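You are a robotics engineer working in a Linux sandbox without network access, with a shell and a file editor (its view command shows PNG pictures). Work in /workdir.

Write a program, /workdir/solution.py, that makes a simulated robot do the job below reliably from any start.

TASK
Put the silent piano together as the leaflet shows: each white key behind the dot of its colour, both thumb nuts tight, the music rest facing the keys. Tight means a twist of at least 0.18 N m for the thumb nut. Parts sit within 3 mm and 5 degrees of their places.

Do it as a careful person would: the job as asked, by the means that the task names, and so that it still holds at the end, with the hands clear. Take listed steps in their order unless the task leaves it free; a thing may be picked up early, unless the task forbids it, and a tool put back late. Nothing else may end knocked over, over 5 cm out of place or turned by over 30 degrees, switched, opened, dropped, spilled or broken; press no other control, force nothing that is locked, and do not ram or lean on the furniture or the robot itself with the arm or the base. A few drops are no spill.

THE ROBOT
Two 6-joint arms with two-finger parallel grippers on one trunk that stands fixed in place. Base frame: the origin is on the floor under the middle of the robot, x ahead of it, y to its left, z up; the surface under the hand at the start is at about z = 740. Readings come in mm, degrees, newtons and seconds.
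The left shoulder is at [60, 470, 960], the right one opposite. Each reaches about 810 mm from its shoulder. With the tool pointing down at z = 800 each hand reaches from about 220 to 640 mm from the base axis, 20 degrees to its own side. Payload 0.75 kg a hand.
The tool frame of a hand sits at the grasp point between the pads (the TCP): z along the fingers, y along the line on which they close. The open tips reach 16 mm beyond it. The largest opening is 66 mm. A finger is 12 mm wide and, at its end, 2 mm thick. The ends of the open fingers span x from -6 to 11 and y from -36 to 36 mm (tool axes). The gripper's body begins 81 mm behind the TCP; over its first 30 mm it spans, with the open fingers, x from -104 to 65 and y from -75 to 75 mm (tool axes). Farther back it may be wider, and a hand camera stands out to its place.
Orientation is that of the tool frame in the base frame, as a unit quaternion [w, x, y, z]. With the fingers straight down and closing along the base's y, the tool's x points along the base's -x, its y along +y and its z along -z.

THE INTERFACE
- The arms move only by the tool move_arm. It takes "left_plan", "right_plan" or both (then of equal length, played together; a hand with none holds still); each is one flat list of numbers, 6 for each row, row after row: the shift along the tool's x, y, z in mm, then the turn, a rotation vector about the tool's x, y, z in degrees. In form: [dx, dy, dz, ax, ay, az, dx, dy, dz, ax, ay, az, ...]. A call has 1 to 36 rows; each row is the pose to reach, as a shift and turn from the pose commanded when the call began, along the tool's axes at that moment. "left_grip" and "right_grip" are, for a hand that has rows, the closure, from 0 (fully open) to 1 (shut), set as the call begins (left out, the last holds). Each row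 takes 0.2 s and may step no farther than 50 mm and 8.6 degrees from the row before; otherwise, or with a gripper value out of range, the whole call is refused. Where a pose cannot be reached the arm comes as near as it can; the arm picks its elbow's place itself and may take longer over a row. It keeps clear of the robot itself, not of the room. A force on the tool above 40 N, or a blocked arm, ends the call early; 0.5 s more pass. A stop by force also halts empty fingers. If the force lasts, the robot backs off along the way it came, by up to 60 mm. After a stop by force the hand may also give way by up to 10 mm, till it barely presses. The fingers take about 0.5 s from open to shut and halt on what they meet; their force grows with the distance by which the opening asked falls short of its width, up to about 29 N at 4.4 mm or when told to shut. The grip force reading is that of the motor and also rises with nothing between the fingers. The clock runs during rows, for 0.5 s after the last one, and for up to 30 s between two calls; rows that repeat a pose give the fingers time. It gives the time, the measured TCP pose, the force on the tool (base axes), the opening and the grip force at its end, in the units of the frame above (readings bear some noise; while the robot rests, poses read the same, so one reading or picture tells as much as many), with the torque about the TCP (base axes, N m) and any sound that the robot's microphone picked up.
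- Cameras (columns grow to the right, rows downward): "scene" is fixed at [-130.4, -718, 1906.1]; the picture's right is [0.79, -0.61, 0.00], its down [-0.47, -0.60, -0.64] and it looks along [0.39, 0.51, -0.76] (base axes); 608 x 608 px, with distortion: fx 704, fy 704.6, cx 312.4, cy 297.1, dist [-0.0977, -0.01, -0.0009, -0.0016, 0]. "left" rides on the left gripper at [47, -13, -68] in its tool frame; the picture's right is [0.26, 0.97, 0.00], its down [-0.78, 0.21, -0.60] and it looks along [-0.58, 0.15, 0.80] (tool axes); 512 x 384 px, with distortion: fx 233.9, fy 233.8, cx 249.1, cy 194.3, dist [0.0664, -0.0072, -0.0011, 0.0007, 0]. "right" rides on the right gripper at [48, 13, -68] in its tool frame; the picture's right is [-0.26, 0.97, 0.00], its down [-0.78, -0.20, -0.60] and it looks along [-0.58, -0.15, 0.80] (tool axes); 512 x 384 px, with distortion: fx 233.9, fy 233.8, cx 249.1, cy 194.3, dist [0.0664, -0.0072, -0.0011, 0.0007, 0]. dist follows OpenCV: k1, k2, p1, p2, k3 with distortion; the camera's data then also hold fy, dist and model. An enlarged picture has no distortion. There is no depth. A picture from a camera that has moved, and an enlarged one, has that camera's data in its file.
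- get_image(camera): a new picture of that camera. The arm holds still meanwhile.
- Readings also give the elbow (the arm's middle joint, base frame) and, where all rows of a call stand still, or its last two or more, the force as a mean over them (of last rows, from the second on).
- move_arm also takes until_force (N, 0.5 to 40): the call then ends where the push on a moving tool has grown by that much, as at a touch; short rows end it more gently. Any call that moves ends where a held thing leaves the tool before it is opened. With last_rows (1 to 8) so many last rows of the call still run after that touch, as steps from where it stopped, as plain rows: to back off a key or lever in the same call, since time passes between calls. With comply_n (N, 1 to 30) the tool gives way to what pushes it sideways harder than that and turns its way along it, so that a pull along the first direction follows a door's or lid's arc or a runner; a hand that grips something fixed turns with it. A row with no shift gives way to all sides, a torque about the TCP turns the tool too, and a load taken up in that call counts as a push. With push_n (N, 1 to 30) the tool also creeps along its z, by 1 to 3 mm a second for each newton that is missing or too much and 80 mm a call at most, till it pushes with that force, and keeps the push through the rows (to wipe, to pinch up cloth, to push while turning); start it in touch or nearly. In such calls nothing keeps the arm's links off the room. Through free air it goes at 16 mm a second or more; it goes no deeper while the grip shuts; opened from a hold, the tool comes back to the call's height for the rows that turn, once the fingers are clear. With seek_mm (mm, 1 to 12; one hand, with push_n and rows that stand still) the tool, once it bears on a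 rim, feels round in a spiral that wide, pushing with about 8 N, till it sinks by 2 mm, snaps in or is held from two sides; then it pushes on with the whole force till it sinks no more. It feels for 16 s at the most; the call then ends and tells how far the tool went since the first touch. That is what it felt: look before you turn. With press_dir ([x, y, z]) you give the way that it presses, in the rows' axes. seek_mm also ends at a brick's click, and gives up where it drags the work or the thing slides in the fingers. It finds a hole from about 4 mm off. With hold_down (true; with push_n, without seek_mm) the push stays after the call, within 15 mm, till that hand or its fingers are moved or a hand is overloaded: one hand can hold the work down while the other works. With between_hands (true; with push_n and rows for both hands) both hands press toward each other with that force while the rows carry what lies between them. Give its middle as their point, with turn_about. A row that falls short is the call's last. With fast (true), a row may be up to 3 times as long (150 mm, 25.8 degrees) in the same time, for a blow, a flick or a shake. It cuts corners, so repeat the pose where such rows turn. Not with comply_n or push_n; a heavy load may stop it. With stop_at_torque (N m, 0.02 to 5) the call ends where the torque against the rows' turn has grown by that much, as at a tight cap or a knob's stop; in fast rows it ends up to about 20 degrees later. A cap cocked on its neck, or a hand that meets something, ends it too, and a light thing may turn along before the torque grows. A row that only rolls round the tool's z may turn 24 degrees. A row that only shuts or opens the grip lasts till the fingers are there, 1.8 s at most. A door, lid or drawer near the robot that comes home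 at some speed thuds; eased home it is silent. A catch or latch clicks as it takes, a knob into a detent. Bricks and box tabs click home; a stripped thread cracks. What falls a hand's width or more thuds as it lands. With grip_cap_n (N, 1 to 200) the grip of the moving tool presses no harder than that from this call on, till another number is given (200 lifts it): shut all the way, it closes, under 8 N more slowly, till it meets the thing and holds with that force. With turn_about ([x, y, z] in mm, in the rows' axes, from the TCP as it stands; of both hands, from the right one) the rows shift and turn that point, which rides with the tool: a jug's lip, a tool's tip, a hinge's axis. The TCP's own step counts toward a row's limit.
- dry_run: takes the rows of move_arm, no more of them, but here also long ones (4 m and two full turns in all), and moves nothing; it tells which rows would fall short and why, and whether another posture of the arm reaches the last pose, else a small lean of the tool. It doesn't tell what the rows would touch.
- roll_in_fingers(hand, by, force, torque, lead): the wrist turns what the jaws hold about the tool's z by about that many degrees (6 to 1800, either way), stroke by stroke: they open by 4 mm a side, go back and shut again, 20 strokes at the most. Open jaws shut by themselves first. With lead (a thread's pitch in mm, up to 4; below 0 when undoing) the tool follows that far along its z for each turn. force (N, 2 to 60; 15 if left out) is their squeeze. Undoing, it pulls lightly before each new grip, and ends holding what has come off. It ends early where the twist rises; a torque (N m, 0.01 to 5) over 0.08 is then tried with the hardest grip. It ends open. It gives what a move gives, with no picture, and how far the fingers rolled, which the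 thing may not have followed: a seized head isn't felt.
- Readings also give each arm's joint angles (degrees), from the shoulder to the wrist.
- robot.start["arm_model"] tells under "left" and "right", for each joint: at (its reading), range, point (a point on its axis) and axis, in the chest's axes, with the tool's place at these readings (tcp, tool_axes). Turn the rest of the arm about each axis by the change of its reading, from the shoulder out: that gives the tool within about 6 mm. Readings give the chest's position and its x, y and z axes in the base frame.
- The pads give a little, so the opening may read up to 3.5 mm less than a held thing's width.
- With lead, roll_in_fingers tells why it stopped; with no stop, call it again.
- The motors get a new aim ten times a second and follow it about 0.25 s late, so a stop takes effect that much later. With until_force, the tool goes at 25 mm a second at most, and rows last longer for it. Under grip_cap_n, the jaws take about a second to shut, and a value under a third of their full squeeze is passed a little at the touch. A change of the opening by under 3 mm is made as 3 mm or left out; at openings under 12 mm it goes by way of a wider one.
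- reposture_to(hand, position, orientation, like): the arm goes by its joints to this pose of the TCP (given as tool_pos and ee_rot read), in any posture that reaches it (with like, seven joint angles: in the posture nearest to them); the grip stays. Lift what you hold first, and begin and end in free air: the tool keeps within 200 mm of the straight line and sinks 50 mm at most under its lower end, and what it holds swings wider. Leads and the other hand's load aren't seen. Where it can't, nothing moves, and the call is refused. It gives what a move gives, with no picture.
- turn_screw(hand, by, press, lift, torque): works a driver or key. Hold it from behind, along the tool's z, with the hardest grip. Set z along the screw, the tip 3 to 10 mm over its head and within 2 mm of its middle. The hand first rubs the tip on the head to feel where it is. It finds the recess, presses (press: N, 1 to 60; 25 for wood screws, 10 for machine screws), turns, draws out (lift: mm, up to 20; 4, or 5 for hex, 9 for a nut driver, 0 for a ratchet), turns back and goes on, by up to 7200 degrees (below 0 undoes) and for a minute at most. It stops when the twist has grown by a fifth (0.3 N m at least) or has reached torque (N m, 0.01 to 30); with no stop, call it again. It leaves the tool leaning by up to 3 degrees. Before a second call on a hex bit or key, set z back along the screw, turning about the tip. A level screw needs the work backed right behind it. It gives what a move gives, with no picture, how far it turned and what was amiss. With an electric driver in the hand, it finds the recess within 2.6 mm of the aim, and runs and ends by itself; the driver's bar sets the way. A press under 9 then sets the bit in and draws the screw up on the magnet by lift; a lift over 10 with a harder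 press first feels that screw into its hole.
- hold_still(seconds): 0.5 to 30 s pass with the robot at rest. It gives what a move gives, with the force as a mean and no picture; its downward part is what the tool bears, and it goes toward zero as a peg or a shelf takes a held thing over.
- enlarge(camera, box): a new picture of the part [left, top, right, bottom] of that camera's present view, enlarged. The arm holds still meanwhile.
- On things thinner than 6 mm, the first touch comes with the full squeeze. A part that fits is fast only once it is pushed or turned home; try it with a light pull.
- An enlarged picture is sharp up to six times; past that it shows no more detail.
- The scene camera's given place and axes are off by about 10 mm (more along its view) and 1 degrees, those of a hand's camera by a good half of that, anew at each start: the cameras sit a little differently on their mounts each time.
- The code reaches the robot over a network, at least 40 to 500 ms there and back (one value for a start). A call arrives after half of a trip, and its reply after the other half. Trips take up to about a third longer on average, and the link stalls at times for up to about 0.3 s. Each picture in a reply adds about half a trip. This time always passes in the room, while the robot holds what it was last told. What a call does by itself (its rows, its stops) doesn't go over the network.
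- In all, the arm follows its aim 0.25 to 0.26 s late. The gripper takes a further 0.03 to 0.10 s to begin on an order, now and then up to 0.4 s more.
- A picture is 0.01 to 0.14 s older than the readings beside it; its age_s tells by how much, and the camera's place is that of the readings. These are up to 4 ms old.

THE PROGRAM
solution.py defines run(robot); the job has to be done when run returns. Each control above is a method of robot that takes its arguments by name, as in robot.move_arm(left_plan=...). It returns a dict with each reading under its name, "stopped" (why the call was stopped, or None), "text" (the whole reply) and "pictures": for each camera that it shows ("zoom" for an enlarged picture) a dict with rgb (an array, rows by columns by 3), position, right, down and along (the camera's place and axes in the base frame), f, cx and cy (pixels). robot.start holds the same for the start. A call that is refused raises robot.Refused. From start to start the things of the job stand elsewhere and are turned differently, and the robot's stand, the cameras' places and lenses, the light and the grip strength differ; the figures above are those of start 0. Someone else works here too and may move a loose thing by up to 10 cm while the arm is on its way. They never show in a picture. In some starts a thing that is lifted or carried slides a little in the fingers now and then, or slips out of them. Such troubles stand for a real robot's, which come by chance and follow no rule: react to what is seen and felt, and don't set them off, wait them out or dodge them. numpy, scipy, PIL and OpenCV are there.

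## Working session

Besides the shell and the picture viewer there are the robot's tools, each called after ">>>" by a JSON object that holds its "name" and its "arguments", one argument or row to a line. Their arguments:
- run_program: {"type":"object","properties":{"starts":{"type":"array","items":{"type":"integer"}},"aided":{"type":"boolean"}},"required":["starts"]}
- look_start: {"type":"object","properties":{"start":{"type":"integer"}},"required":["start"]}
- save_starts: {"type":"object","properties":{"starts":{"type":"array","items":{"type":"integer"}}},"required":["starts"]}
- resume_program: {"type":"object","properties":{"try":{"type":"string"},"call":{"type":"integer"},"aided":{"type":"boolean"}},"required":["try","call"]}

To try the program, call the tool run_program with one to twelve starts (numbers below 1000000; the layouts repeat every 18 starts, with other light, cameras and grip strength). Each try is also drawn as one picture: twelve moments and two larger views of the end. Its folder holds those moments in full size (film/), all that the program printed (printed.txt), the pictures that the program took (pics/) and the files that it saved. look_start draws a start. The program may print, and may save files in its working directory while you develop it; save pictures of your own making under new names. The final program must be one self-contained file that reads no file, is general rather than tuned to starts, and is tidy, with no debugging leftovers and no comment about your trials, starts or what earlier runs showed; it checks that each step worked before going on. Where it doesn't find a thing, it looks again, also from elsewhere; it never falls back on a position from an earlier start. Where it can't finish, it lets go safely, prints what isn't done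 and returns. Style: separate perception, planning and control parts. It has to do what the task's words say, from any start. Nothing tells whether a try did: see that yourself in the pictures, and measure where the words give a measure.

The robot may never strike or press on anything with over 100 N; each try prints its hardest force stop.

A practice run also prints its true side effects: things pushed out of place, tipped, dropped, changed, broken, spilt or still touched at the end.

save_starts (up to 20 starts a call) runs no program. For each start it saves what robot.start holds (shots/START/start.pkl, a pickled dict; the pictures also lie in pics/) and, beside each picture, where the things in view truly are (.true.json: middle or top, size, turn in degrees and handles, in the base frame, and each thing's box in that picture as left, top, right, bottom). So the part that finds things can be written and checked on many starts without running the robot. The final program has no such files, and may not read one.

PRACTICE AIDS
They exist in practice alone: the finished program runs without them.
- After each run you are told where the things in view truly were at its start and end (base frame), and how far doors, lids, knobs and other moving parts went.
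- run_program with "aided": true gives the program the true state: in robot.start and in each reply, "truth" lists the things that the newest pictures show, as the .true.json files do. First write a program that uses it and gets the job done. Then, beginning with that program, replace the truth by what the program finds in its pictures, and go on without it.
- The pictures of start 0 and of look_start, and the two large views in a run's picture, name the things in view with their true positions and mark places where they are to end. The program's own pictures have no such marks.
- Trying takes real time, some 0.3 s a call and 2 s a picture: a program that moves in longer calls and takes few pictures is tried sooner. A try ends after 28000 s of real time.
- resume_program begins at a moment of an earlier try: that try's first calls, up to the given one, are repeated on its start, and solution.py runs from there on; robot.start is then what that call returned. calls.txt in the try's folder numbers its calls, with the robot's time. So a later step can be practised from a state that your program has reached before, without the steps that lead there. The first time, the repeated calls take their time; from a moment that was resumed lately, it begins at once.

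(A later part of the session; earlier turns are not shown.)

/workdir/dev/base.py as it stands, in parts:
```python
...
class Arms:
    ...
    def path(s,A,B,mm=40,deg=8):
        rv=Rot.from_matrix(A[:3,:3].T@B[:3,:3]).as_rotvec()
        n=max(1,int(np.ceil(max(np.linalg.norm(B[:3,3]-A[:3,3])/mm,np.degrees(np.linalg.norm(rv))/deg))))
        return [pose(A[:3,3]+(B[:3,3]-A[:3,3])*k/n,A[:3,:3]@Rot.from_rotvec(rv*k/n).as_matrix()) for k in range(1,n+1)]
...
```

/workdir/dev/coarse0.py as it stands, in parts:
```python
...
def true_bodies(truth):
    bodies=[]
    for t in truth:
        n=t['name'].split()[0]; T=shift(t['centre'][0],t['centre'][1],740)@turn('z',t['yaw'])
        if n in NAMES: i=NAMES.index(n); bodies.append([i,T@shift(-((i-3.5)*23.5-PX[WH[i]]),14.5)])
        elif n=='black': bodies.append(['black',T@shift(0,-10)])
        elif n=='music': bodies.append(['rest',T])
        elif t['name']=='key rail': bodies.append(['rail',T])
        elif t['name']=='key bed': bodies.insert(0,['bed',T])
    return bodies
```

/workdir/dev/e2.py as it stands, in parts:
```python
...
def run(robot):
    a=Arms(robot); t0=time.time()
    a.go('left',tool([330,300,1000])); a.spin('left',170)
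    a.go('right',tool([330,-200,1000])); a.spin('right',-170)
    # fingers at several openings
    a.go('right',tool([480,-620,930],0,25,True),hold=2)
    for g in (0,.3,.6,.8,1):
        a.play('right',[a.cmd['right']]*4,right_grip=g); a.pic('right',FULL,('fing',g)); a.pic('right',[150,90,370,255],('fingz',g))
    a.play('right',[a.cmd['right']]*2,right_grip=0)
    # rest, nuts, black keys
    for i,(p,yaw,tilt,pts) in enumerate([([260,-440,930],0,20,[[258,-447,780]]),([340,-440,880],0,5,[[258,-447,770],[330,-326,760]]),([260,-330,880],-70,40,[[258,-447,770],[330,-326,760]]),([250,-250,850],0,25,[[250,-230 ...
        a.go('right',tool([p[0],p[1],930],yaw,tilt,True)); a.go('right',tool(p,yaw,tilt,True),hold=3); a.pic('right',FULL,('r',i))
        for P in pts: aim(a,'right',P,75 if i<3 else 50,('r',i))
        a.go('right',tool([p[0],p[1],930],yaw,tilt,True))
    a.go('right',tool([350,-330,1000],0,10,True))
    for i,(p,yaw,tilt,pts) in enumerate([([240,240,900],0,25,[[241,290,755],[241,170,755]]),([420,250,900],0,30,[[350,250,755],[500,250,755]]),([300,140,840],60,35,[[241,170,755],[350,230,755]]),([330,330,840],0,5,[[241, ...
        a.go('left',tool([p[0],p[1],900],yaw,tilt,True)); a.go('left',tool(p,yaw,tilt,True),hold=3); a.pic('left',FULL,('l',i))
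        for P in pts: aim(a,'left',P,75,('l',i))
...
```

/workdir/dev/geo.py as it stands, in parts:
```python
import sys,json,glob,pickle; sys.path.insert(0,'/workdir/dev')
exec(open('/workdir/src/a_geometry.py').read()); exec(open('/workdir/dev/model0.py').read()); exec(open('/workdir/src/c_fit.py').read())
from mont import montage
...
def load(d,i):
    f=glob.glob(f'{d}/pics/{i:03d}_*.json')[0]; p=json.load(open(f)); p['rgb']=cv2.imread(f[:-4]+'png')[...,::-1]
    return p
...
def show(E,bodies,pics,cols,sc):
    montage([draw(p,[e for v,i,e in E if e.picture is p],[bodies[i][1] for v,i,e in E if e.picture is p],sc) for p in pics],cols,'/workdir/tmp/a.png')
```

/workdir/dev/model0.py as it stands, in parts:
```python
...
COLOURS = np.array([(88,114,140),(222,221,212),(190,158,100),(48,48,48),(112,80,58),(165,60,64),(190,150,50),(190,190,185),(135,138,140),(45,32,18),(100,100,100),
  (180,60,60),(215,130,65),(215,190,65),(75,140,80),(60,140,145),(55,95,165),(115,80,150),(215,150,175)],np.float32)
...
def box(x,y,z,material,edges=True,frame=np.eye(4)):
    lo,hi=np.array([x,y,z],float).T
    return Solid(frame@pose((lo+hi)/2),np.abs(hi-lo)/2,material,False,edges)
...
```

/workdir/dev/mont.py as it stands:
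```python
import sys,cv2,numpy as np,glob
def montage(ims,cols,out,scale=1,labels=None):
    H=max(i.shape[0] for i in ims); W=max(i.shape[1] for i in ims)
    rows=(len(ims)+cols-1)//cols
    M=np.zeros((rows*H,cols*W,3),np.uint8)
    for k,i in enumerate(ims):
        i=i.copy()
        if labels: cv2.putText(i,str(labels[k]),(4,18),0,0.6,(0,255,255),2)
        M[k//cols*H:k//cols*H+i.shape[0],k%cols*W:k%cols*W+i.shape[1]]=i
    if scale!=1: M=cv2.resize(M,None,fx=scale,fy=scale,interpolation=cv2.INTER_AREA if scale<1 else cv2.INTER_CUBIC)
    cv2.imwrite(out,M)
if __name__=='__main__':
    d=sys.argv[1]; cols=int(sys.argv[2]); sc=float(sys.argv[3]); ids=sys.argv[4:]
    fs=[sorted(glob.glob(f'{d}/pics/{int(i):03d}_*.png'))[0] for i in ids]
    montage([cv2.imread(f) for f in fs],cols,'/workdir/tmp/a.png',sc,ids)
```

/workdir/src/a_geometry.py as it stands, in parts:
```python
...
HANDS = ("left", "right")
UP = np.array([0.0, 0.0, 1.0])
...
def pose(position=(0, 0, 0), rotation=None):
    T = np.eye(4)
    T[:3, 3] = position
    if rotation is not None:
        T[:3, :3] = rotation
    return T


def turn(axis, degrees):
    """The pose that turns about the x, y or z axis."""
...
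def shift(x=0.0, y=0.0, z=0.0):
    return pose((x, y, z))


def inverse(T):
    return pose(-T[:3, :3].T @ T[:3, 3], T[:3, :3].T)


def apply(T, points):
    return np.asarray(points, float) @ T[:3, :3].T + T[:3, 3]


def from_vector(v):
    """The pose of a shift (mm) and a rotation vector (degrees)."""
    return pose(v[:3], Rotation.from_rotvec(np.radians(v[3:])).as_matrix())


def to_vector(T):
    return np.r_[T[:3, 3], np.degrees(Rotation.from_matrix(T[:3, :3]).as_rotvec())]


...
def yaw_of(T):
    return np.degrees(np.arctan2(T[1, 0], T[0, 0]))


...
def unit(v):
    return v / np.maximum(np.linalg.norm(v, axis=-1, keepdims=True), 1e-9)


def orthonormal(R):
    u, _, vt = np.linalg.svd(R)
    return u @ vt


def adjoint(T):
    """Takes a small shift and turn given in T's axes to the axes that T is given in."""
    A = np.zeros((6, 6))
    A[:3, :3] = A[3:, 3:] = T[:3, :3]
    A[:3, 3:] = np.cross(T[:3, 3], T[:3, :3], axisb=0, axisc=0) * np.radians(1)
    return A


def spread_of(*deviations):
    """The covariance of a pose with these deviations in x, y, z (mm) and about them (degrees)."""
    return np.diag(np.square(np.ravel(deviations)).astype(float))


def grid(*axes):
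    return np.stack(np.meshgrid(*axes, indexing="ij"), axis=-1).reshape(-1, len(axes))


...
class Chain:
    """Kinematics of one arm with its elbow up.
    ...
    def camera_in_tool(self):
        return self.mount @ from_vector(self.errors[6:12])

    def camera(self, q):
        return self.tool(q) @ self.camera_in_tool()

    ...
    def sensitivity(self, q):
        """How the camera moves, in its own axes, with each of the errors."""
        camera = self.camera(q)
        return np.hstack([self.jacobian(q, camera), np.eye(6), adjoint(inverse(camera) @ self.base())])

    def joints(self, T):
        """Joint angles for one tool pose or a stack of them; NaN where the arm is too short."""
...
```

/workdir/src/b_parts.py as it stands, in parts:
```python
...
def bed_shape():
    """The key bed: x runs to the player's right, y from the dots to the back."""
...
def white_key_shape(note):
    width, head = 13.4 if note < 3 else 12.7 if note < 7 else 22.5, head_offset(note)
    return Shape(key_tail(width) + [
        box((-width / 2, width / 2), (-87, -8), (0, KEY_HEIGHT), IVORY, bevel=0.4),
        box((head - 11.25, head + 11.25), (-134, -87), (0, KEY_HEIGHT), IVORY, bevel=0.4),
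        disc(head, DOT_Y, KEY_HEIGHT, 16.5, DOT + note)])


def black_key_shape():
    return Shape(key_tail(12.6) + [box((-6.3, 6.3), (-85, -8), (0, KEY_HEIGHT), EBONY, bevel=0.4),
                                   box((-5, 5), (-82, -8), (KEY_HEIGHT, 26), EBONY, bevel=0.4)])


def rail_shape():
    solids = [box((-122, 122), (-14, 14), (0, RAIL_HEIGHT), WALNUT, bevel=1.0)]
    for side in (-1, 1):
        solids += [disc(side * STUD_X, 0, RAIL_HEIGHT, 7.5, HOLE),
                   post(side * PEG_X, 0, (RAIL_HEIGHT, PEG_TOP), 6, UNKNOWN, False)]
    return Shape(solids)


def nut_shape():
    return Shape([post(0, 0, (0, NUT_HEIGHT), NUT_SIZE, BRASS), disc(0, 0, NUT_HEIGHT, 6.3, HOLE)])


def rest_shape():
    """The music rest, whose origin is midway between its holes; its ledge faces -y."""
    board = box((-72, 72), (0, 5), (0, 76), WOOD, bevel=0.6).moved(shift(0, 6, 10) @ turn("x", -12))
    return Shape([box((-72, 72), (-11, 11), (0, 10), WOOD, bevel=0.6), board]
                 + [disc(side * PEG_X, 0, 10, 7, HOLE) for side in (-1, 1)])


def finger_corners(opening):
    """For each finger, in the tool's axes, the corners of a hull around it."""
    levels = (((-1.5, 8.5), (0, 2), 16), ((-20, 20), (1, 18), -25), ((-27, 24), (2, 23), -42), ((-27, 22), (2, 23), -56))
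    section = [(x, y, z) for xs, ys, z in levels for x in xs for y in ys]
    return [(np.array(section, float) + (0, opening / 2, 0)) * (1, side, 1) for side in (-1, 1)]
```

View /workdir/tmp/a.png

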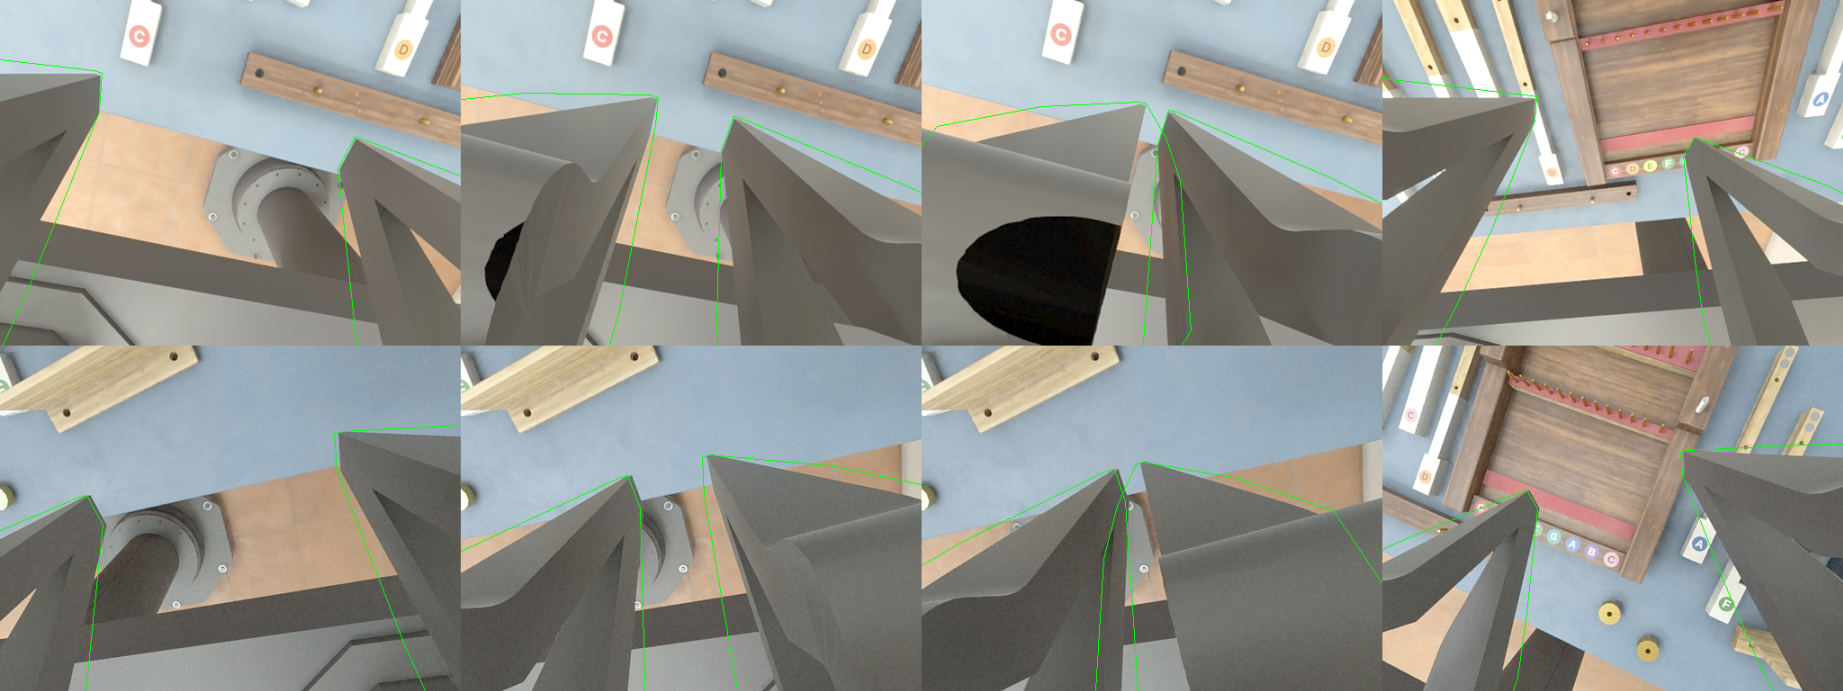

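```bash
cd /workdir && cp src/c_fit.py dev/c_fit0.py && sed -i "s#/workdir/src/c_fit.py#/workdir/dev/c_fit0.py#" dev/geo.py && cat > src/c_fit.py <<'E'


# ======================================================================
# Perception: pictures, and finding a shape in one
# ======================================================================

def tone(rgb):
    """Colour as two log ratios and a log brightness, each scaled by how much it tells."""
    logs = np.log(np.maximum(rgb, 0) + np.float32(10))
    r, g, b = logs[..., 0], logs[..., 1], logs[..., 2]
    return np.stack([(r - b) * 0.8, (2 * g - r - b) * 0.7, (r + g + b) * 0.2], axis=-1)


def table_colour(rgb):
    """The colour of the lit table top in a raw picture, or None if little of it shows."""
    pixels = cv2.blur(np.asarray(rgb, np.float32), (5, 5))[::4, ::4].reshape(-1, 3)
    tones = tone(pixels)
    pixels = pixels[(tones[:, 0] < -0.1) & (np.abs(tones[:, 1]) < 0.15) & (tones[:, 2] > 2.5)]
    if len(pixels) < 600:
        return None
    return np.median(pixels[pixels.sum(1) >= np.percentile(pixels.sum(1), 40)], axis=0)


class Picture:
    """An undistorted picture from a hand's camera; `pose` takes camera axes to the base frame."""

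    LOOKS = {TABLE: [COLOURS[TABLE] * k for k in (0.55, 0.8, 1.1)],
             IVORY: [COLOURS[IVORY] * k for k in (0.8, 1.05)],
             WOOD: [COLOURS[WOOD] * k for k in (0.75, 1.05)],
             EBONY: [COLOURS[EBONY] * k for k in (0.45, 0.8, 1.3, 2.0)],
             WALNUT: [COLOURS[WALNUT] * k for k in (0.6, 0.85, 1.1)],
             FELT: [COLOURS[FELT] * k for k in (0.75, 1.05)],
             BRASS: [(95, 78, 32), (135, 112, 48), (185, 155, 70), (225, 205, 125), (225, 220, 185), (220, 220, 220)]}

    def __init__(self, data, hand, q, opening, gain):
        self.hand, self.q, self.opening = hand, q, opening
        self.rgb = np.asarray(data["rgb"], np.float32) * np.float32(gain)
        self.smooth = cv2.GaussianBlur(self.rgb, (0, 0), 0.8)
        self.f = float(data["f"])
        self.centre = np.array([data["cx"], data["cy"]], float)
        self.height, self.width = self.rgb.shape[:2]
        self.pose = self.blind = self._odds = None

    def place(self, chain, margin):
        """Take the camera's pose from the arm's kinematics and blank out the fingers."""
        self.pose = chain.camera(self.q)
        mask = np.zeros((self.height, self.width), np.uint8)
        for corners in finger_corners(self.opening):
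            pixels = self.project(apply(inverse(chain.camera_in_tool()), corners))
            cv2.fillConvexPoly(mask, cv2.convexHull(np.clip(pixels, -9000, 9000).astype(np.int32)), 1)
        self.blind = cv2.dilate(mask, np.ones((2 * margin + 1,) * 2, np.uint8)) > 0
        self._odds = None

    def odds(self):
        """For each material a map of how much a pixel looks like it: +1 to -1, and 0 where hidden."""
        if self._odds is None:
            tones = tone(self.smooth)
            distances = [np.min([np.linalg.norm(tones - tone(np.float32(look)), axis=2) for look in looks], axis=0)
                         for looks in self.LOOKS.values()]
            self._odds = np.clip(1.9 - np.array(distances) / 0.1, -1, 1) * ~self.blind
            self._odds[:, [0, -1]] = self._odds[:, :, [0, -1]] = 0
        return self._odds

    def project(self, points):
        """Pixels of points given in the camera's axes."""
        return points[..., :2] / np.maximum(points[..., 2:], 1e-3) * self.f + self.centre

    def pixels_of(self, points):
        return self.project(apply(inverse(self.pose), points))

    def rays(self, pixels):
        """Directions in the base frame, scaled to unit depth."""
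        flat = (pixels - self.centre) / self.f
        return np.concatenate([flat, np.ones_like(flat[..., :1])], axis=-1) @ self.pose[:3, :3].T

    def cells(self, pixels):
        """Row and column of the nearest pixel in the picture."""
        return (np.clip(pixels[..., 1] + 0.5, 0, self.height - 1).astype(np.intp),
                np.clip(pixels[..., 0] + 0.5, 0, self.width - 1).astype(np.intp))

    def shows(self, pixels, border=2):
        v, u = self.cells(pixels)
        return (u >= border) & (v >= border) & (u < self.width - border) & (v < self.height - border) & ~self.blind[v, u]

    def sample(self, pixels):
        pixels = pixels.astype(np.float32)
        return cv2.remap(self.smooth, pixels[..., 0], pixels[..., 1], cv2.INTER_LINEAR, borderMode=cv2.BORDER_REPLICATE)


def cast(bodies, origin, directions):
    """First hit of rays on (shape, pose) bodies: depth, material, upward part of the normal, body."""
    count = len(directions)
    depth, material = np.full(count, np.inf), np.full(count, TABLE)
    upward, owner = np.ones(count), np.full(count, -1)
    for index, (shape, T) in enumerate(bodies):
        o, d = apply(inverse(T), origin), directions @ T[:3, :3]
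        near, far = slabs(o - shape.middle, d.T, shape.extent)
        rays = np.nonzero((near.max(0) < far.min(0)) & (far.min(0) > 0) & (near.max(0) < depth))[0]
        d = d[rays].T
        for solid in shape.solids if len(rays) else ():
            so, sd = apply(solid.from_part, o), solid.from_part[:3, :3] @ d
            near, far = slabs(so, sd, solid.half)
            if solid.round:
                a, b = np.maximum((sd[:2] ** 2).sum(0), 1e-18), so[:2] @ sd[:2]
                root = np.sqrt(np.maximum(b * b - a * (so[:2] @ so[:2] - solid.half[0] ** 2), 0))
                near[:2], far[:2] = (-b - root) / a, (-b + root) / a
            enter = near.max(0)
            hit = np.nonzero((enter < far.min(0)) & (enter > 0) & (enter < depth[rays]))[0]
            if len(hit):
                face, which = near[:, hit].argmax(0), rays[hit]
                depth[which], material[which], owner[which] = enter[hit], solid.material, index
                upward[which] = (T[2, :3] @ solid.frame[:3, :3])[face] * -np.sign(sd[face, hit])
    return depth, material, upward, owner


def slabs(origin, directions, half):
    """Where rays enter and leave the three slabs of a box."""
    inverted = 1 / np.where(np.abs(directions) < 1e-9, 1e-9, directions)
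    a, b = (-half - origin)[:, None] * inverted, (half - origin)[:, None] * inverted
    return np.minimum(a, b), np.maximum(a, b)


class Template:
    """Spots on top of a shape and on the table around it, each with the material it should show."""

    COUNT = 240

    def __init__(self, shape):
        step = np.clip(shape.extent[:2].min() / 50, 1.0, 2.5)
        xs, ys = (np.arange(shape.low[i] - 12, shape.high[i] + 12, step) for i in (0, 1))
        plan, sky = grid(xs, ys), 1e4
        depth, material, _, _ = cast([(shape, np.eye(4))], sky * UP, np.c_[plan / sky, -np.ones(len(plan))])
        height = np.where(material == TABLE, 0.6 * min(shape.high[2], 15.0), sky - depth)
        labels, rng = material.reshape(len(xs), len(ys)), np.random.default_rng(0)
        pools = {}
        for kind in range(BRASS + 1):
            inside = cv2.distanceTransform((labels == kind).astype(np.uint8), cv2.DIST_L2, 3).ravel() * step
            pool = np.nonzero((inside > 6) & (inside < 10) if kind == TABLE else inside > 3)[0]
            if len(pool):
                pools[kind] = pool
        self.materials = np.resize(list(pools), self.COUNT)
        chosen = np.array([rng.choice(pools[kind]) for kind in self.materials])
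        self.points = np.c_[plan[chosen], height[chosen]].astype(np.float32)
        self.around_origin = [kind for kind, pool in pools.items() if np.linalg.norm(plan[pool], axis=1).min() < 22]
        self.step = np.clip(shape.extent[:2].min() / 4, 3.0, 8.0)
        self.yaws = np.arange(0.0, 360.0, 3.0 if shape.extent.max() > 30 else 360.0)

    def pixels(self, picture, poses, count=COUNT):
        to_camera = (inverse(picture.pose) @ poses).astype(np.float32)
        return picture.project(self.points[:count] @ np.swapaxes(to_camera[..., :3, :3], -1, -2)
                               + to_camera[..., None, :3, 3])

    def score(self, picture, poses, count=COUNT):
        return picture.odds()[(self.materials[:count], *picture.cells(self.pixels(picture, poses, count)))].mean(-1)

    def support(self, picture, T):
        """The share of the shape's own spots that are in view, and how well the worst material agrees there."""
        pixels = self.pixels(picture, T)
        shown, own = picture.shows(pixels), self.materials != TABLE
        odds = picture.odds()[(self.materials, *picture.cells(pixels))]
        groups = [odds[shown & (self.materials == kind)] for kind in set(self.materials[own])]
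        return shown[own].mean(), min((group.mean() for group in groups if len(group) > 9), default=0.0)

    def polish(self, picture, T, spread, rounds=7):
        """Climb to the best pose within `spread` by sampling ever closer around the best samples."""
        rng, mean, scatter = np.random.default_rng(0), np.zeros(6), 1.5 * spread
        stiffness = np.linalg.inv(spread + 1e-6 * np.eye(6))
        for _ in range(rounds):
            moves = rng.multivariate_normal(mean, scatter, 400, check_valid="ignore")
            scores = self.score(picture, T @ from_vector(moves)) - 0.002 * ((moves @ stiffness) * moves).sum(1)
            best = moves[np.argsort(-scores)[:30]]
            mean, scatter = best.mean(0), np.cov(best.T) + 0.1 * scatter
        return T @ from_vector(mean)

    def candidates(self, picture, level, wanted, limit):
        """The best distinct poses, lying at height `level`, at places for which `wanted` holds."""
        xs, ys = np.arange(120, 900, self.step), np.arange(-800, 800, self.step)
        places = grid(xs, ys, [level])
        odds = picture.odds()[(slice(None), *picture.cells(picture.pixels_of(places + 14 * UP)))]
        likely, near = wanted(places), np.ones((int(40 / self.step) | 1,) * 2, np.uint8)
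        for kind in self.around_origin:
            likely &= cv2.dilate((odds[kind] > 0.3).reshape(len(xs), len(ys)).astype(np.uint8), near).ravel() > 0
        places, turns = places[likely], np.stack([turn("z", yaw) for yaw in self.yaws])
        kept = [np.zeros((0, 4, 4))]
        for start in range(0, len(places), 400):
            poses = (pose(places[start:start + 400])[:, None] @ turns).reshape(-1, 4, 4)
            kept.append(poses[self.score(picture, poses, 15) > 0.2])
        poses = np.concatenate(kept)
        poses = poses[np.argsort(-self.score(picture, poses, 48))[:4000]]
        scores, found = self.score(picture, poses), []
        while len(found) < limit and len(poses) and scores.max() > 0.3:
            best = poses[scores.argmax()]
            found.append(best)
            apart = np.linalg.norm(poses[:, :3, 3] - best[:3, 3], axis=1) > 20
            scores[~apart & (poses[:, :3, 0] @ best[:3, 0] > 0)] = -1
        return found


class Edges:
    """The points of one body's edges that a picture should show, with the colours on both sides."""

    def __init__(self, picture, shape, T, others):
        to_camera = inverse(picture.pose) @ T
        points = apply(to_camera, shape.points)
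        pixels = picture.project(points)
        along = picture.project(points + 0.05 * shape.tangents @ to_camera[:3, :3].T) - pixels
        normals = unit(along[:, ::-1] * [1, -1])
        scale = picture.f / np.maximum(points[:, 2], 1.0)
        keep = (points[:, 2] > 20) & picture.shows(pixels + 3 * normals) & picture.shows(pixels - 3 * normals)
        ids = np.nonzero(keep & (np.linalg.norm(along, axis=1) > 0.02 * scale) & (shape.sizes * scale > 5))[0]
        probes = pixels[ids, None] + np.array([-2.5, -0.4, 0.4, 2.5])[:, None] * normals[ids, None]
        hits = cast([(shape, T)] + others, picture.pose[:3, 3], picture.rays(probes).reshape(-1, 3))
        depth, material, upward, owner = (values.reshape(-1, 4) for values in hits)
        ahead, slack = points[ids, 2, None] - depth[:, 1:3], 0.5 + 3.0 / scale[ids, None]
        seen = (ahead < slack).all(1) & ((np.abs(ahead) < slack) & (owner[:, 1:3] == 0)).any(1)
        colours = COLOURS[material] * (0.5 + 0.5 * np.clip(upward, 0, 1))[..., None]
        for shiny in (EBONY, BRASS):
            tops = (material == shiny) & (upward > 0.8) & (owner == 0)
            if tops[:, ::3].sum() > 8:
                colours[tops] = np.median(picture.smooth[picture.cells(probes[:, ::3][tops[:, ::3]])], axis=0)
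        steps = np.linalg.norm(np.diff(tone(colours), axis=1), axis=2)
        plain = np.maximum(steps[:, 0], steps[:, 2]) < 0.45 * steps[:, 1]
        across = unit(np.cross(shape.tangents[ids], shape.points[ids] - inverse(to_camera)[:3, 3]))
        jut = (shape.outward[ids] * across).sum(1)
        good = seen & plain & (steps[:, 1] > 0.2) & (material != UNKNOWN).all(1)
        good &= (np.abs(jut) >= 1) | (shape.bevels[ids] < 0.7)
        inset = across * (np.sign(jut) * np.maximum(np.abs(jut) - 1, 0) * shape.bevels[ids])[:, None]
        self.picture, self.ids = picture, ids[good]
        self.points, self.normals = shape.points[self.ids] - inset[good], normals[self.ids]
        self.colours = colours[good][:, 1:3]
        self.found = self.targets = None

    def search(self, T, reach):
        """Find each point's edge within `reach` pixels of where the pose puts it."""
        picture, side = self.picture, 4
        pixels = picture.pixels_of(apply(T, self.points))
        steps = np.arange(-round(2 * reach) - side, round(2 * reach) + side + 1) * 0.5
        probes = pixels[:, None] + steps[:, None] * self.normals[:, None]
        profile = picture.sample(probes)
        tones, wanted = tone(profile), tone(self.colours)
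        before, after, step = tones[:, :-2 * side], tones[:, 2 * side:], wanted[:, 1] - wanted[:, 0]
        amount = ((after - before) * step[:, None]).sum(2) / (step ** 2).sum(1)[:, None]
        likeness = (unit(after - before) * unit(step)[:, None]).sum(2)
        oddness = np.minimum(np.linalg.norm(before - wanted[:, :1], axis=2), 1.0) \
            + np.minimum(np.linalg.norm(after - wanted[:, 1:], axis=2), 1.0)
        slope = ((profile[:, side + 1:-side + 1] - profile[:, side - 1:-side - 1])
                 * unit(self.colours[:, 1] - self.colours[:, 0])[:, None]).sum(2)
        peak = np.zeros_like(slope, bool)
        peak[:, 1:-1] = (slope[:, 1:-1] >= slope[:, :-2]) & (slope[:, 1:-1] > slope[:, 2:]) & (slope[:, 1:-1] > 1.5)
        shown = picture.shows(probes, 1)
        usable = peak & (amount > 0.3) & (likeness > 0.6) & shown[:, :-2 * side] & shown[:, 2 * side:]
        score = np.minimum(amount, 1.0) - 0.7 * oddness - 0.4 * np.abs(steps[side:-side]) / reach
        best = np.clip(np.where(usable, score, -9).argmax(1), 1, slope.shape[1] - 2)
        rows = np.arange(len(best))
        a, b, c = slope[rows, best - 1], slope[rows, best], slope[rows, best + 1]
        offset = steps[best + side] + 0.25 * (a - c) / np.minimum(a - 2 * b + c, -1e-6)
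        self.found = usable[rows, best]
        self.targets = (pixels + offset[:, None] * self.normals)[self.found]

    def misses(self, T):
        """How far (pixels) each found edge lies from where the pose puts it, and how that changes with it."""
        to_camera = inverse(self.picture.pose) @ T
        points, normals = self.points[self.found], self.normals[self.found]
        seen = apply(to_camera, points)
        misses = ((self.picture.project(seen) - self.targets) * normals).sum(1)
        slopes = np.c_[normals, -(normals * seen[:, :2]).sum(1) / seen[:, 2]] * self.picture.f / seen[:, 2:]
        slopes = slopes @ to_camera[:3, :3]
        return misses, np.c_[slopes, np.cross(points, slopes) * np.radians(1)]


class Fit:
    """A shape moved from a guess onto its edges in a picture, as far as `spread` lets it."""

    def __init__(self, picture, shape, guess, spread, others, start=None, reaches=(5.0, 3.0, 1.5)):
        self.pose, self.share, self.count, self.spread = guess if start is None else start, 0.0, 0, spread
        stiffness = np.linalg.inv(spread)
        for reach in reaches:
            self.edges = Edges(picture, shape, self.pose, others)
            if len(self.edges.ids) < 10:
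                self.share = 0.0
                return
            self.edges.search(self.pose, reach * max(1.0, picture.f / 400))
            for width in np.geomspace(reach / 2, max(reach / 5, 0.5), 5) * max(1.0, picture.f / 400):
                misses, slopes = self.edges.misses(self.pose)
                weights = 0.5 / (1 + (misses / width) ** 2) ** 1.5
                self.information, self.gradient = slopes.T @ (slopes * weights[:, None]), slopes.T @ (weights * misses)
                self.spread = np.linalg.inv(self.information + stiffness)
                step = -self.spread @ (self.gradient + stiffness @ to_vector(inverse(guess) @ self.pose))
                self.pose = self.pose @ from_vector(step)
                self.gradient = self.gradient + self.information @ step
            self.count = int((np.abs(misses) < max(1.0, picture.f / 400)).sum())
            self.share = self.count / len(self.edges.ids)

    def doubt(self):
        """The standard deviation (mm) of the place, sideways."""
        return np.sqrt(np.linalg.eigvalsh(self.spread[:2, :2])[-1])


def dot_colour(picture, T):
    """Which dot a white key at about this pose carries; None if its head doesn't show."""
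    pixels = picture.pixels_of(apply(T, grid(np.arange(-10.0, 11), DOT_Y + np.arange(-8.0, 9), [KEY_HEIGHT])))
    if not picture.shows(pixels).all():
        return None
    tones = tone(picture.smooth[picture.cells(pixels)])
    hues = tones[:, :2] - np.median(tones[tones[:, 2] >= np.percentile(tones[:, 2], 85), :2], axis=0)
    hues = hues[(np.linalg.norm(hues, axis=1) > 0.09) & (np.linalg.norm(tones - tone(COLOURS[TABLE]), axis=1) > 0.1)]
    if len(hues) < 60:
        return None
    votes = np.bincount((unit(hues) @ unit(tone(COLOURS[DOT:])[:, :2]).T).argmax(1), minlength=8)
    return int(votes.argmax()) if votes.max() > 0.5 * len(hues) else None
E
python3 - <<'E'
s=open('/workdir/src/a_geometry.py').read()
s=s.replace('''    T = np.eye(4)
    T[:3, 3] = position
    if rotation is not None:
        T[:3, :3] = rotation
    return T''','''    """One pose, or a stack of them for a stack of positions."""
    T = np.tile(np.eye(4), np.shape(position)[:-1] + (1, 1))
    T[..., :3, 3] = position
    if rotation is not None:
        T[..., :3, :3] = rotation
    return T''').replace("pose(v[:3], Rotation.from_rotvec(np.radians(v[3:])).as_matrix())","pose(v[..., :3], Rotation.from_rotvec(np.radians(v[..., 3:])).as_matrix())")
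open('/workdir/src/a_geometry.py','w').write(s)
E
cat > src/d_scene.py <<'E'


# ======================================================================
# Perception: calibrating the arms, and keeping track of the parts
# ======================================================================

class Calibration:
    """Finds the arms' errors from repeated sightings of parts that lie still on the table."""

    PRIOR = np.array([0.5, 0.5, 0.5, 1.4, 1.6, 2.0, 4.0, 5.0, 4.0, 0.4, 0.4, 0.4, 2.0, 2.0, 2.5, 0.3, 0.5, 0.1])
    MODEL_ERROR = spread_of(0.3, 0.3, 0.5, 0.2, 0.2, 0.1)
    PLANAR = [0, 1, 5]

    def __init__(self, chains):
        self.chains, self.landmarks, self.sightings = chains, [], []
        self.covariance = np.diag(np.tile(self.PRIOR, 2) ** 2)

    def new_landmark(self, T):
        self.landmarks.append(shift(*T[:2, 3], TABLE_Z) @ turn("z", yaw_of(T)))
        self.covariance = np.pad(self.covariance, (0, 3))
        self.covariance[-3:, -3:] = spread_of(30, 30, 10)
        return len(self.landmarks) - 1

    def add(self, picture, landmark, fit):
        values, axes = np.linalg.eigh(fit.information)
        values = np.maximum(values, 1e-6)
        noise = axes @ np.diag(1 / values) @ axes.T + self.MODEL_ERROR
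        seen = inverse(picture.pose) @ fit.pose
        offset = axes @ (axes.T @ fit.gradient / values)
        self.sightings.append((picture, landmark, seen, np.linalg.inv(np.linalg.cholesky(noise)), offset))

    def slopes(self, hand, q, T, landmark=None):
        """How a thing at T seems to move, in its own axes, with each unknown."""
        chain, first = self.chains[hand], 18 * HANDS.index(hand)
        slopes = np.zeros((6, len(self.covariance)))
        slopes[:, first:first + 18] = -adjoint(inverse(T) @ chain.camera(q)) @ chain.sensitivity(q)
        if landmark is not None:
            slopes[self.PLANAR, 36 + 3 * landmark + np.arange(3)] = 1
        return slopes

    def spread(self, hand, q, T, landmark=None):
        slopes = self.slopes(hand, q, T, landmark)
        return slopes @ self.covariance @ slopes.T

    def solve(self):
        stiffness = np.r_[np.tile(self.PRIOR, 2), np.full(3 * len(self.landmarks), 50.0)] ** -2
        for round_ in range(4):
            errors = np.concatenate([self.chains[hand].errors for hand in HANDS])
            normal, pull = np.diag(stiffness), stiffness * np.pad(errors, (0, len(stiffness) - 36))
            for picture, landmark, seen, root, offset in self.sightings:
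                T = self.landmarks[landmark]
                miss = root @ (to_vector(inverse(self.chains[picture.hand].camera(picture.q) @ seen) @ T) + offset)
                slopes = root @ self.slopes(picture.hand, picture.q, T, landmark)
                weight = 1 / (1 + miss @ miss / 12) if round_ else 1.0
                normal += weight * slopes.T @ slopes
                pull += weight * slopes.T @ miss
            self.covariance = np.linalg.inv(normal)
            step = -self.covariance @ pull
            for hand, change in zip(HANDS, step[:36].reshape(2, 18)):
                self.chains[hand].errors += change
            for index, (x, y, yaw) in enumerate(step[36:].reshape(-1, 3)):
                self.landmarks[index] = self.landmarks[index] @ shift(x, y) @ turn("z", yaw)


class Part:
    """A thing of the kit. `pose` is None while it is not known where it is."""

    def __init__(self, name, kind, shape, note=None):
        self.name, self.kind, self.shape, self.note = name, kind, shape, note
        self.template = Template(shape)
        self.pose = self.landmark = self.holder = self.in_hand = self.seat = None

    def loose(self):
        return self.holder is None and self.seat is None

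    def covers(self, points, margin=0.0):
        """Which points lie over the part, seen from above."""
        local = apply(inverse(self.pose), points) - self.shape.middle
        return (np.abs(local[..., :2]) < self.shape.extent[:2] + margin).all(-1)


class Scene:
    """What is known of the table and the parts on it."""

    AT_REST = spread_of(2.0, 2.0, 0.7, 0.25, 0.25, 1.0)
    ROUGH = spread_of(3.0, 4.0, 0.1, 0.1, 0.1, 2.0)

    def __init__(self, chains):
        self.chains, self.calibration = chains, Calibration(chains)
        self.bed = Part("key bed", "bed", bed_shape())
        self.whites = [Part(f"{name} key", "white", white_key_shape(note), note) for note, name in enumerate(DOT_NAMES)]
        self.blacks = [Part("black key", "black", black_key_shape()) for _ in BLACK_PINS]
        self.rail, self.rest = Part("key rail", "rail", rail_shape()), Part("music rest", "rest", rest_shape())
        self.nuts = [Part("thumb nut", "nut", nut_shape()) for _ in range(2)]
        self.parts = [self.bed, *self.whites, *self.blacks, self.rail, self.rest, *self.nuts]

    def missing(self):
        return [part for part in self.parts if part.pose is None]

    def bodies(self, without=None):
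        return [(part.shape, part.pose) for part in self.parts
                if part is not without and part.pose is not None and part.seat is None]

    def track(self, picture, part, spread):
        """Fit a part near where it is thought to be. Returns the fit if it is good, and
        whether the picture shows that the part is gone."""
        others = self.bodies(part)
        blur = np.sqrt(spread[0, 0] + spread[1, 1] + 4 * spread[5, 5])
        start = part.template.polish(picture, part.pose, spread) if blur > 4 else None
        shown, _ = part.template.support(picture, part.pose if start is None else start)
        if shown < 0.2:
            return None, False
        fit = Fit(picture, part.shape, part.pose, spread, others, start)
        _, agreement = part.template.support(picture, fit.pose)
        if fit.share > 0.55 and agreement > 0.2:
            return fit, False
        return None, shown > 0.5 and len(fit.edges.ids) > 25 and fit.share < 0.35 and agreement < 0

    def discover(self, picture, kind):
        """Look all over a picture for the missing parts of a kind; yields each with its fit."""
        missing = [part for part in self.missing() if part.kind == kind]
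        known = [part for part in self.parts if part.pose is not None and part.holder is None]

        def free(places):
            near = np.linalg.norm(places - picture.pose[:3, 3], axis=1) < 520
            return near & ~np.any([part.covers(places) for part in known] or [~near], axis=0)

        model = self.whites[1] if kind == "white" else missing[0]
        for guess in model.template.candidates(picture, TABLE_Z, free, len(missing) + 3):
            spread = self.ROUGH + self.calibration.spread(picture.hand, picture.q, guess)
            start = model.template.polish(picture, guess, spread)
            note = dot_colour(picture, start) if kind == "white" else None
            part = next((part for part in missing if part.note == note and part.pose is None), None)
            if part is None or any(other.pose is not None and other.covers(start[:3, 3]) for other in missing):
                continue
            fit = Fit(picture, part.shape, guess, 4 * spread, self.bodies(part), start)
            shown, agreement = part.template.support(picture, fit.pose)
            if fit.share > 0.62 and agreement > 0.3 and shown > 0.45:
                part.pose = fit.pose
                yield part, fit

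    def study(self, picture):
        """Use a picture of the untouched table to calibrate the arms and to find the parts."""
        calibration = self.calibration
        for kinds in (("bed",), ("white", "black", "rail", "rest", "nut")):
            self.settle(picture)
            for part in [part for part in self.parts if part.kind in kinds and part.pose is not None]:
                spread = calibration.spread(picture.hand, picture.q, part.pose, part.landmark)
                fit, gone = self.track(picture, part, 2 * spread + self.AT_REST / 4)
                if fit:
                    calibration.add(picture, part.landmark, fit)
                elif gone:
                    part.pose = None
            for kind in kinds:
                if any(part.kind == kind for part in self.missing()):
                    for part, fit in self.discover(picture, kind):
                        part.landmark = calibration.new_landmark(fit.pose)
                        calibration.add(picture, part.landmark, fit)
            calibration.solve()
        self.settle(picture)

    def settle(self, picture):
        """Bring the parts and a picture's camera up to date with the calibration."""
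        for part in self.parts:
            if part.pose is not None:
                part.pose = self.calibration.landmarks[part.landmark]
        first = 18 * HANDS.index(picture.hand) + 6
        doubt = np.sqrt(np.trace(self.calibration.covariance[first:first + 3, first:first + 3]))
        picture.place(self.chains[picture.hand], int(4 + 3 * doubt))
E
cat > dev/lib.py <<'E'
import sys,json,glob,pickle,time; sys.path.insert(0,'/workdir/dev')
for f in sorted(glob.glob('/workdir/src/*.py')): exec(compile(open(f).read(),f,'exec'))
from mont import montage
np.set_printoptions(precision=2,suppress=True,linewidth=200)
def camT(p): return pose(p['position'],orthonormal(np.array([p['right'],p['down'],p['along']]).T))
def read(r,h):
    q=r[h+'_ee_rot']; return pose(r[h+'_tool_pos'],Rotation.from_quat([q[1],q[2],q[3],q[0]]).as_matrix())
def overlay(pic,bodies,sc=1,reach=1.5):
    im=cv2.resize(np.clip(pic.rgb,0,255).astype(np.uint8)[...,::-1],None,fx=sc,fy=sc,interpolation=cv2.INTER_CUBIC)
    for k,(shape,T) in enumerate(bodies):
        e=Edges(pic,shape,T,bodies[:k]+bodies[k+1:])
        if not len(e.ids): continue
        e.search(T,reach*max(1,pic.f/400)); uv=pic.pixels_of(apply(T,e.points)); m=np.full(len(uv),9.); m[e.found]=np.abs(e.misses(T)[0])
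        for q,mm,f in zip(uv,m,e.found): cv2.circle(im,tuple(np.round((q+.5)*sc-.5).astype(int).tolist()),1,(0,255,0) if mm<.7 else (0,255,255) if f else (0,0,255),-1)
    return im
E
cat > tmp/t19.py <<'E'
exec(open('/workdir/dev/lib.py').read())
log,st=pickle.load(open(sys.argv[1]+'/log.pkl','rb')); pics=[l for l in log if l[0]=='pic' and l[2][0]=='cal']
sh={'left':[60,470,960],'right':[60,-470,960]}
chains={h:Chain(sh[h],inverse(read(st,h))@camT(st['pictures'][h])) for h in HANDS}
t0=time.time(); sc=Scene(chains); print('init',time.time()-t0); ims=[];seen=[]
for k in [0,20,5,25,10,30,15,35,19,39,2,22]:
    l=pics[k]; h=l[1]; q=Chain(sh[h]).joints(camT(l[3])@inverse(chains[h].mount)); c=table_colour(l[3]['rgb'])
    pic=Picture(l[3],h,q,66,COLOURS[TABLE]/c); t0=time.time(); n=len(sc.calibration.sightings); sc.study(pic)
    print(k,h,'%.1fs'%(time.time()-t0),len(sc.calibration.sightings)-n,len(sc.calibration.landmarks),[p.name[:6] for p in sc.missing()]); ims.append(overlay(pic,sc.bodies()))
for h in HANDS: print(chains[h].errors)
for p in sc.parts:
    if p.pose is not None: print(p.name,apply(p.pose,p.shape.middle)[:2],round(yaw_of(p.pose),1),end='; ')
montage(ims,4,'tmp/a.png',.95)
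E
python3 tmp/t19.py runs/007_start0
```

```text
init 0.17660045623779297
0 left 2.4s 3 3 ['key be', 'red ke', 'yellow', 'green ', 'teal k', 'blue k', 'purple', 'black ', 'black ', 'black ', 'black ', 'key ra', 'music ', 'thumb ', 'thumb ']
20 right 2.1s 5 7 ['key be', 'red ke', 'yellow', 'green ', 'teal k', 'purple', 'black ', 'black ', 'key ra', 'music ', 'thumb ']
5 left 1.6s 3 7 ['key be', 'red ke', 'yellow', 'green ', 'teal k', 'purple', 'black ', 'black ', 'key ra', 'music ', 'thumb ']
25 right 1.2s 4 8 ['key be', 'red ke', 'yellow', 'green ', 'teal k', 'purple', 'black ', 'black ', 'key ra', 'music ']
10 left 1.4s 2 8 ['key be', 'red ke', 'yellow', 'green ', 'teal k', 'purple', 'black ', 'black ', 'key ra', 'music ']
30 right 1.3s 2 8 ['key be', 'red ke', 'yellow', 'green ', 'teal k', 'purple', 'black ', 'black ', 'key ra', 'music ']
15 left 1.6s 3 9 ['key be', 'red ke', 'green ', 'teal k', 'purple', 'black ', 'black ', 'key ra', 'music ']
35 right 1.8s 5 11 ['key be', 'green ', 'teal k', 'black ', 'black ', 'key ra', 'music ']
19 left 1.6s 2 11 ['key be', 'green ', 'teal k', 'black ', 'black ', 'key ra', 'music ']
39 right 1.9s 4 14 ['key be', 'teal k', 'black ', 'music ']
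2 left 1.3s 4 14 ['key be', 'teal k', 'black ', 'music ']
22 right 1.4s 5 14 ['key be', 'teal k', 'black ', 'music ']
[ 0.23  0.02 -0.3   0.1   0.2  -2.2   4.25  1.86  3.24 -0.19 -0.17 -0.28  0.16  0.85  0.57 -0.04  0.34  0.01]
[-0.05  0.02  0.01  0.92 -1.75  2.13  1.26  6.86 -0.77 -0.19 -0.09  0.03 -0.17 -0.85 -0.38 -0.09 -0.03 -0.  ]
red key [435.91 425.37] -89.0; orange key [420.64 218.47] -89.9; yellow key [420.29 328.64] -89.8; green key [ 464.82 -163.73] -89.5; blue key [ 442.89 -116.29] -92.4; purple key [461.53 374.99] -88.2; pink key [472.2 273.8] -86.2; black key [567.74 373.79] -88.5; black key [ 942.13 -155.52] -89.7; black key [ 541.93 -264.81] -89.5; black key [ 454.13 -221.01] -88.6; key rail [449.05 -58.61] -174.2; thumb nut [ 233.67 -125.74] -31.9; thumb nut [227.61 -21.82] 37.5; 
```

```bash
cd /workdir && cat > tmp/t20.py <<'E'
src=open('tmp/t19.py').read(); exec(src[:src.index('for k in [0,20')])
for k in (0,20,5,25):
    l=pics[k]; h=l[1]; q=Chain(sh[h]).joints(camT(l[3])@inverse(chains[h].mount)); c=table_colour(l[3]['rgb'])
    pic=Picture(l[3],h,q,66,COLOURS[TABLE]/c); sc.settle(pic); t=sc.bed.template
    cs=t.candidates(pic,740,lambda p:np.ones(len(p),bool),4); print(t.around_origin,[(T[:2,3],round(yaw_of(T)),t.score(pic,T).round(2)) for T in cs])
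    for g in cs[:2]:
        spread=sc.ROUGH+sc.calibration.spread(h,q,g); s=t.polish(pic,g,spread); f=Fit(pic,sc.bed.shape,g,4*spread,[],s); print(t.score(pic,s),f.share,t.support(pic,f.pose),dot_colour(pic,s))
    o=pic.odds(); ims+=[pic.rgb.clip(0,255).astype(np.uint8)[...,::-1]]+[((o[list(m)].transpose(1,2,0)+1)*127).astype(np.uint8) for m in((0,4,5),(1,2,3))]
montage(ims,3,'tmp/a.png',.9)
E
python3 tmp/t20.py runs/007_start0
```

```text
init 0.15302324295043945
[4, 5] []
[4, 5] []
[4, 5] []
[4, 5] []
```

View /workdir/tmp/a.png

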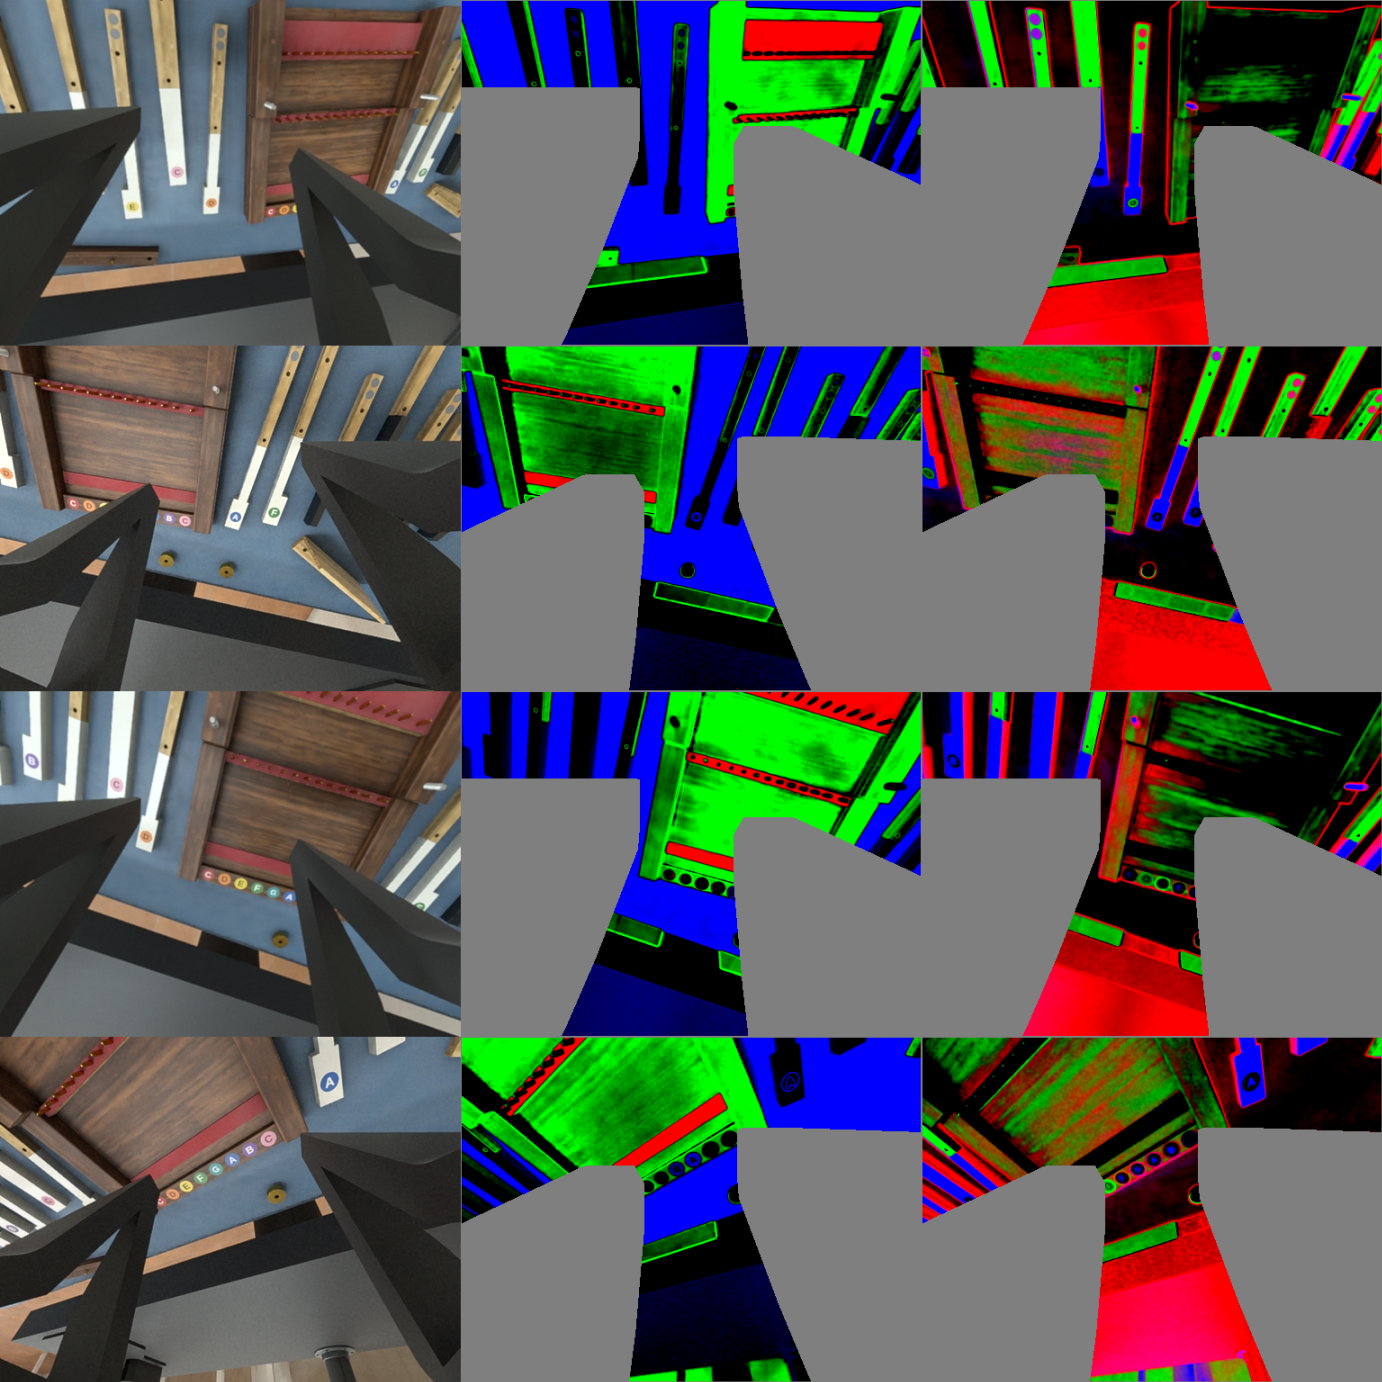

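```bash
cd /workdir && cat > tmp/t21.py <<'E'
src=open('tmp/t19.py').read(); exec(src[:src.index('for k in [0,20')])
l=pics[5]; h=l[1]; q=Chain(sh[h]).joints(camT(l[3])@inverse(chains[h].mount)); c=table_colour(l[3]['rgb'])
pic=Picture(l[3],h,q,66,COLOURS[TABLE]/c); sc.settle(pic); t=sc.bed.template
T=shift(433,51,740)@turn('z',-84); print(t.score(pic,T),t.support(pic,T),t.points[:9],t.materials[:9])
E
python3 tmp/t21.py runs/007_start0
```

```text
init 0.13097882270812988
0.13459602 (np.float64(0.525), np.float32(0.5052024)) [[ 129.52  101.76    9.  ]
 [  36.8   -22.68   10.5 ]
 [   2.64  109.08   23.5 ]
 [-124.24 -147.12    9.  ]
 [ -51.04   35.88   10.5 ]
 [ -85.2   -88.56   14.3 ]
 [-131.56   21.24    9.  ]
 [-116.92  -91.     31.4 ]
 [ -60.8    99.32   23.5 ]] [0 4 5 0 4 5 0 4 5]
```

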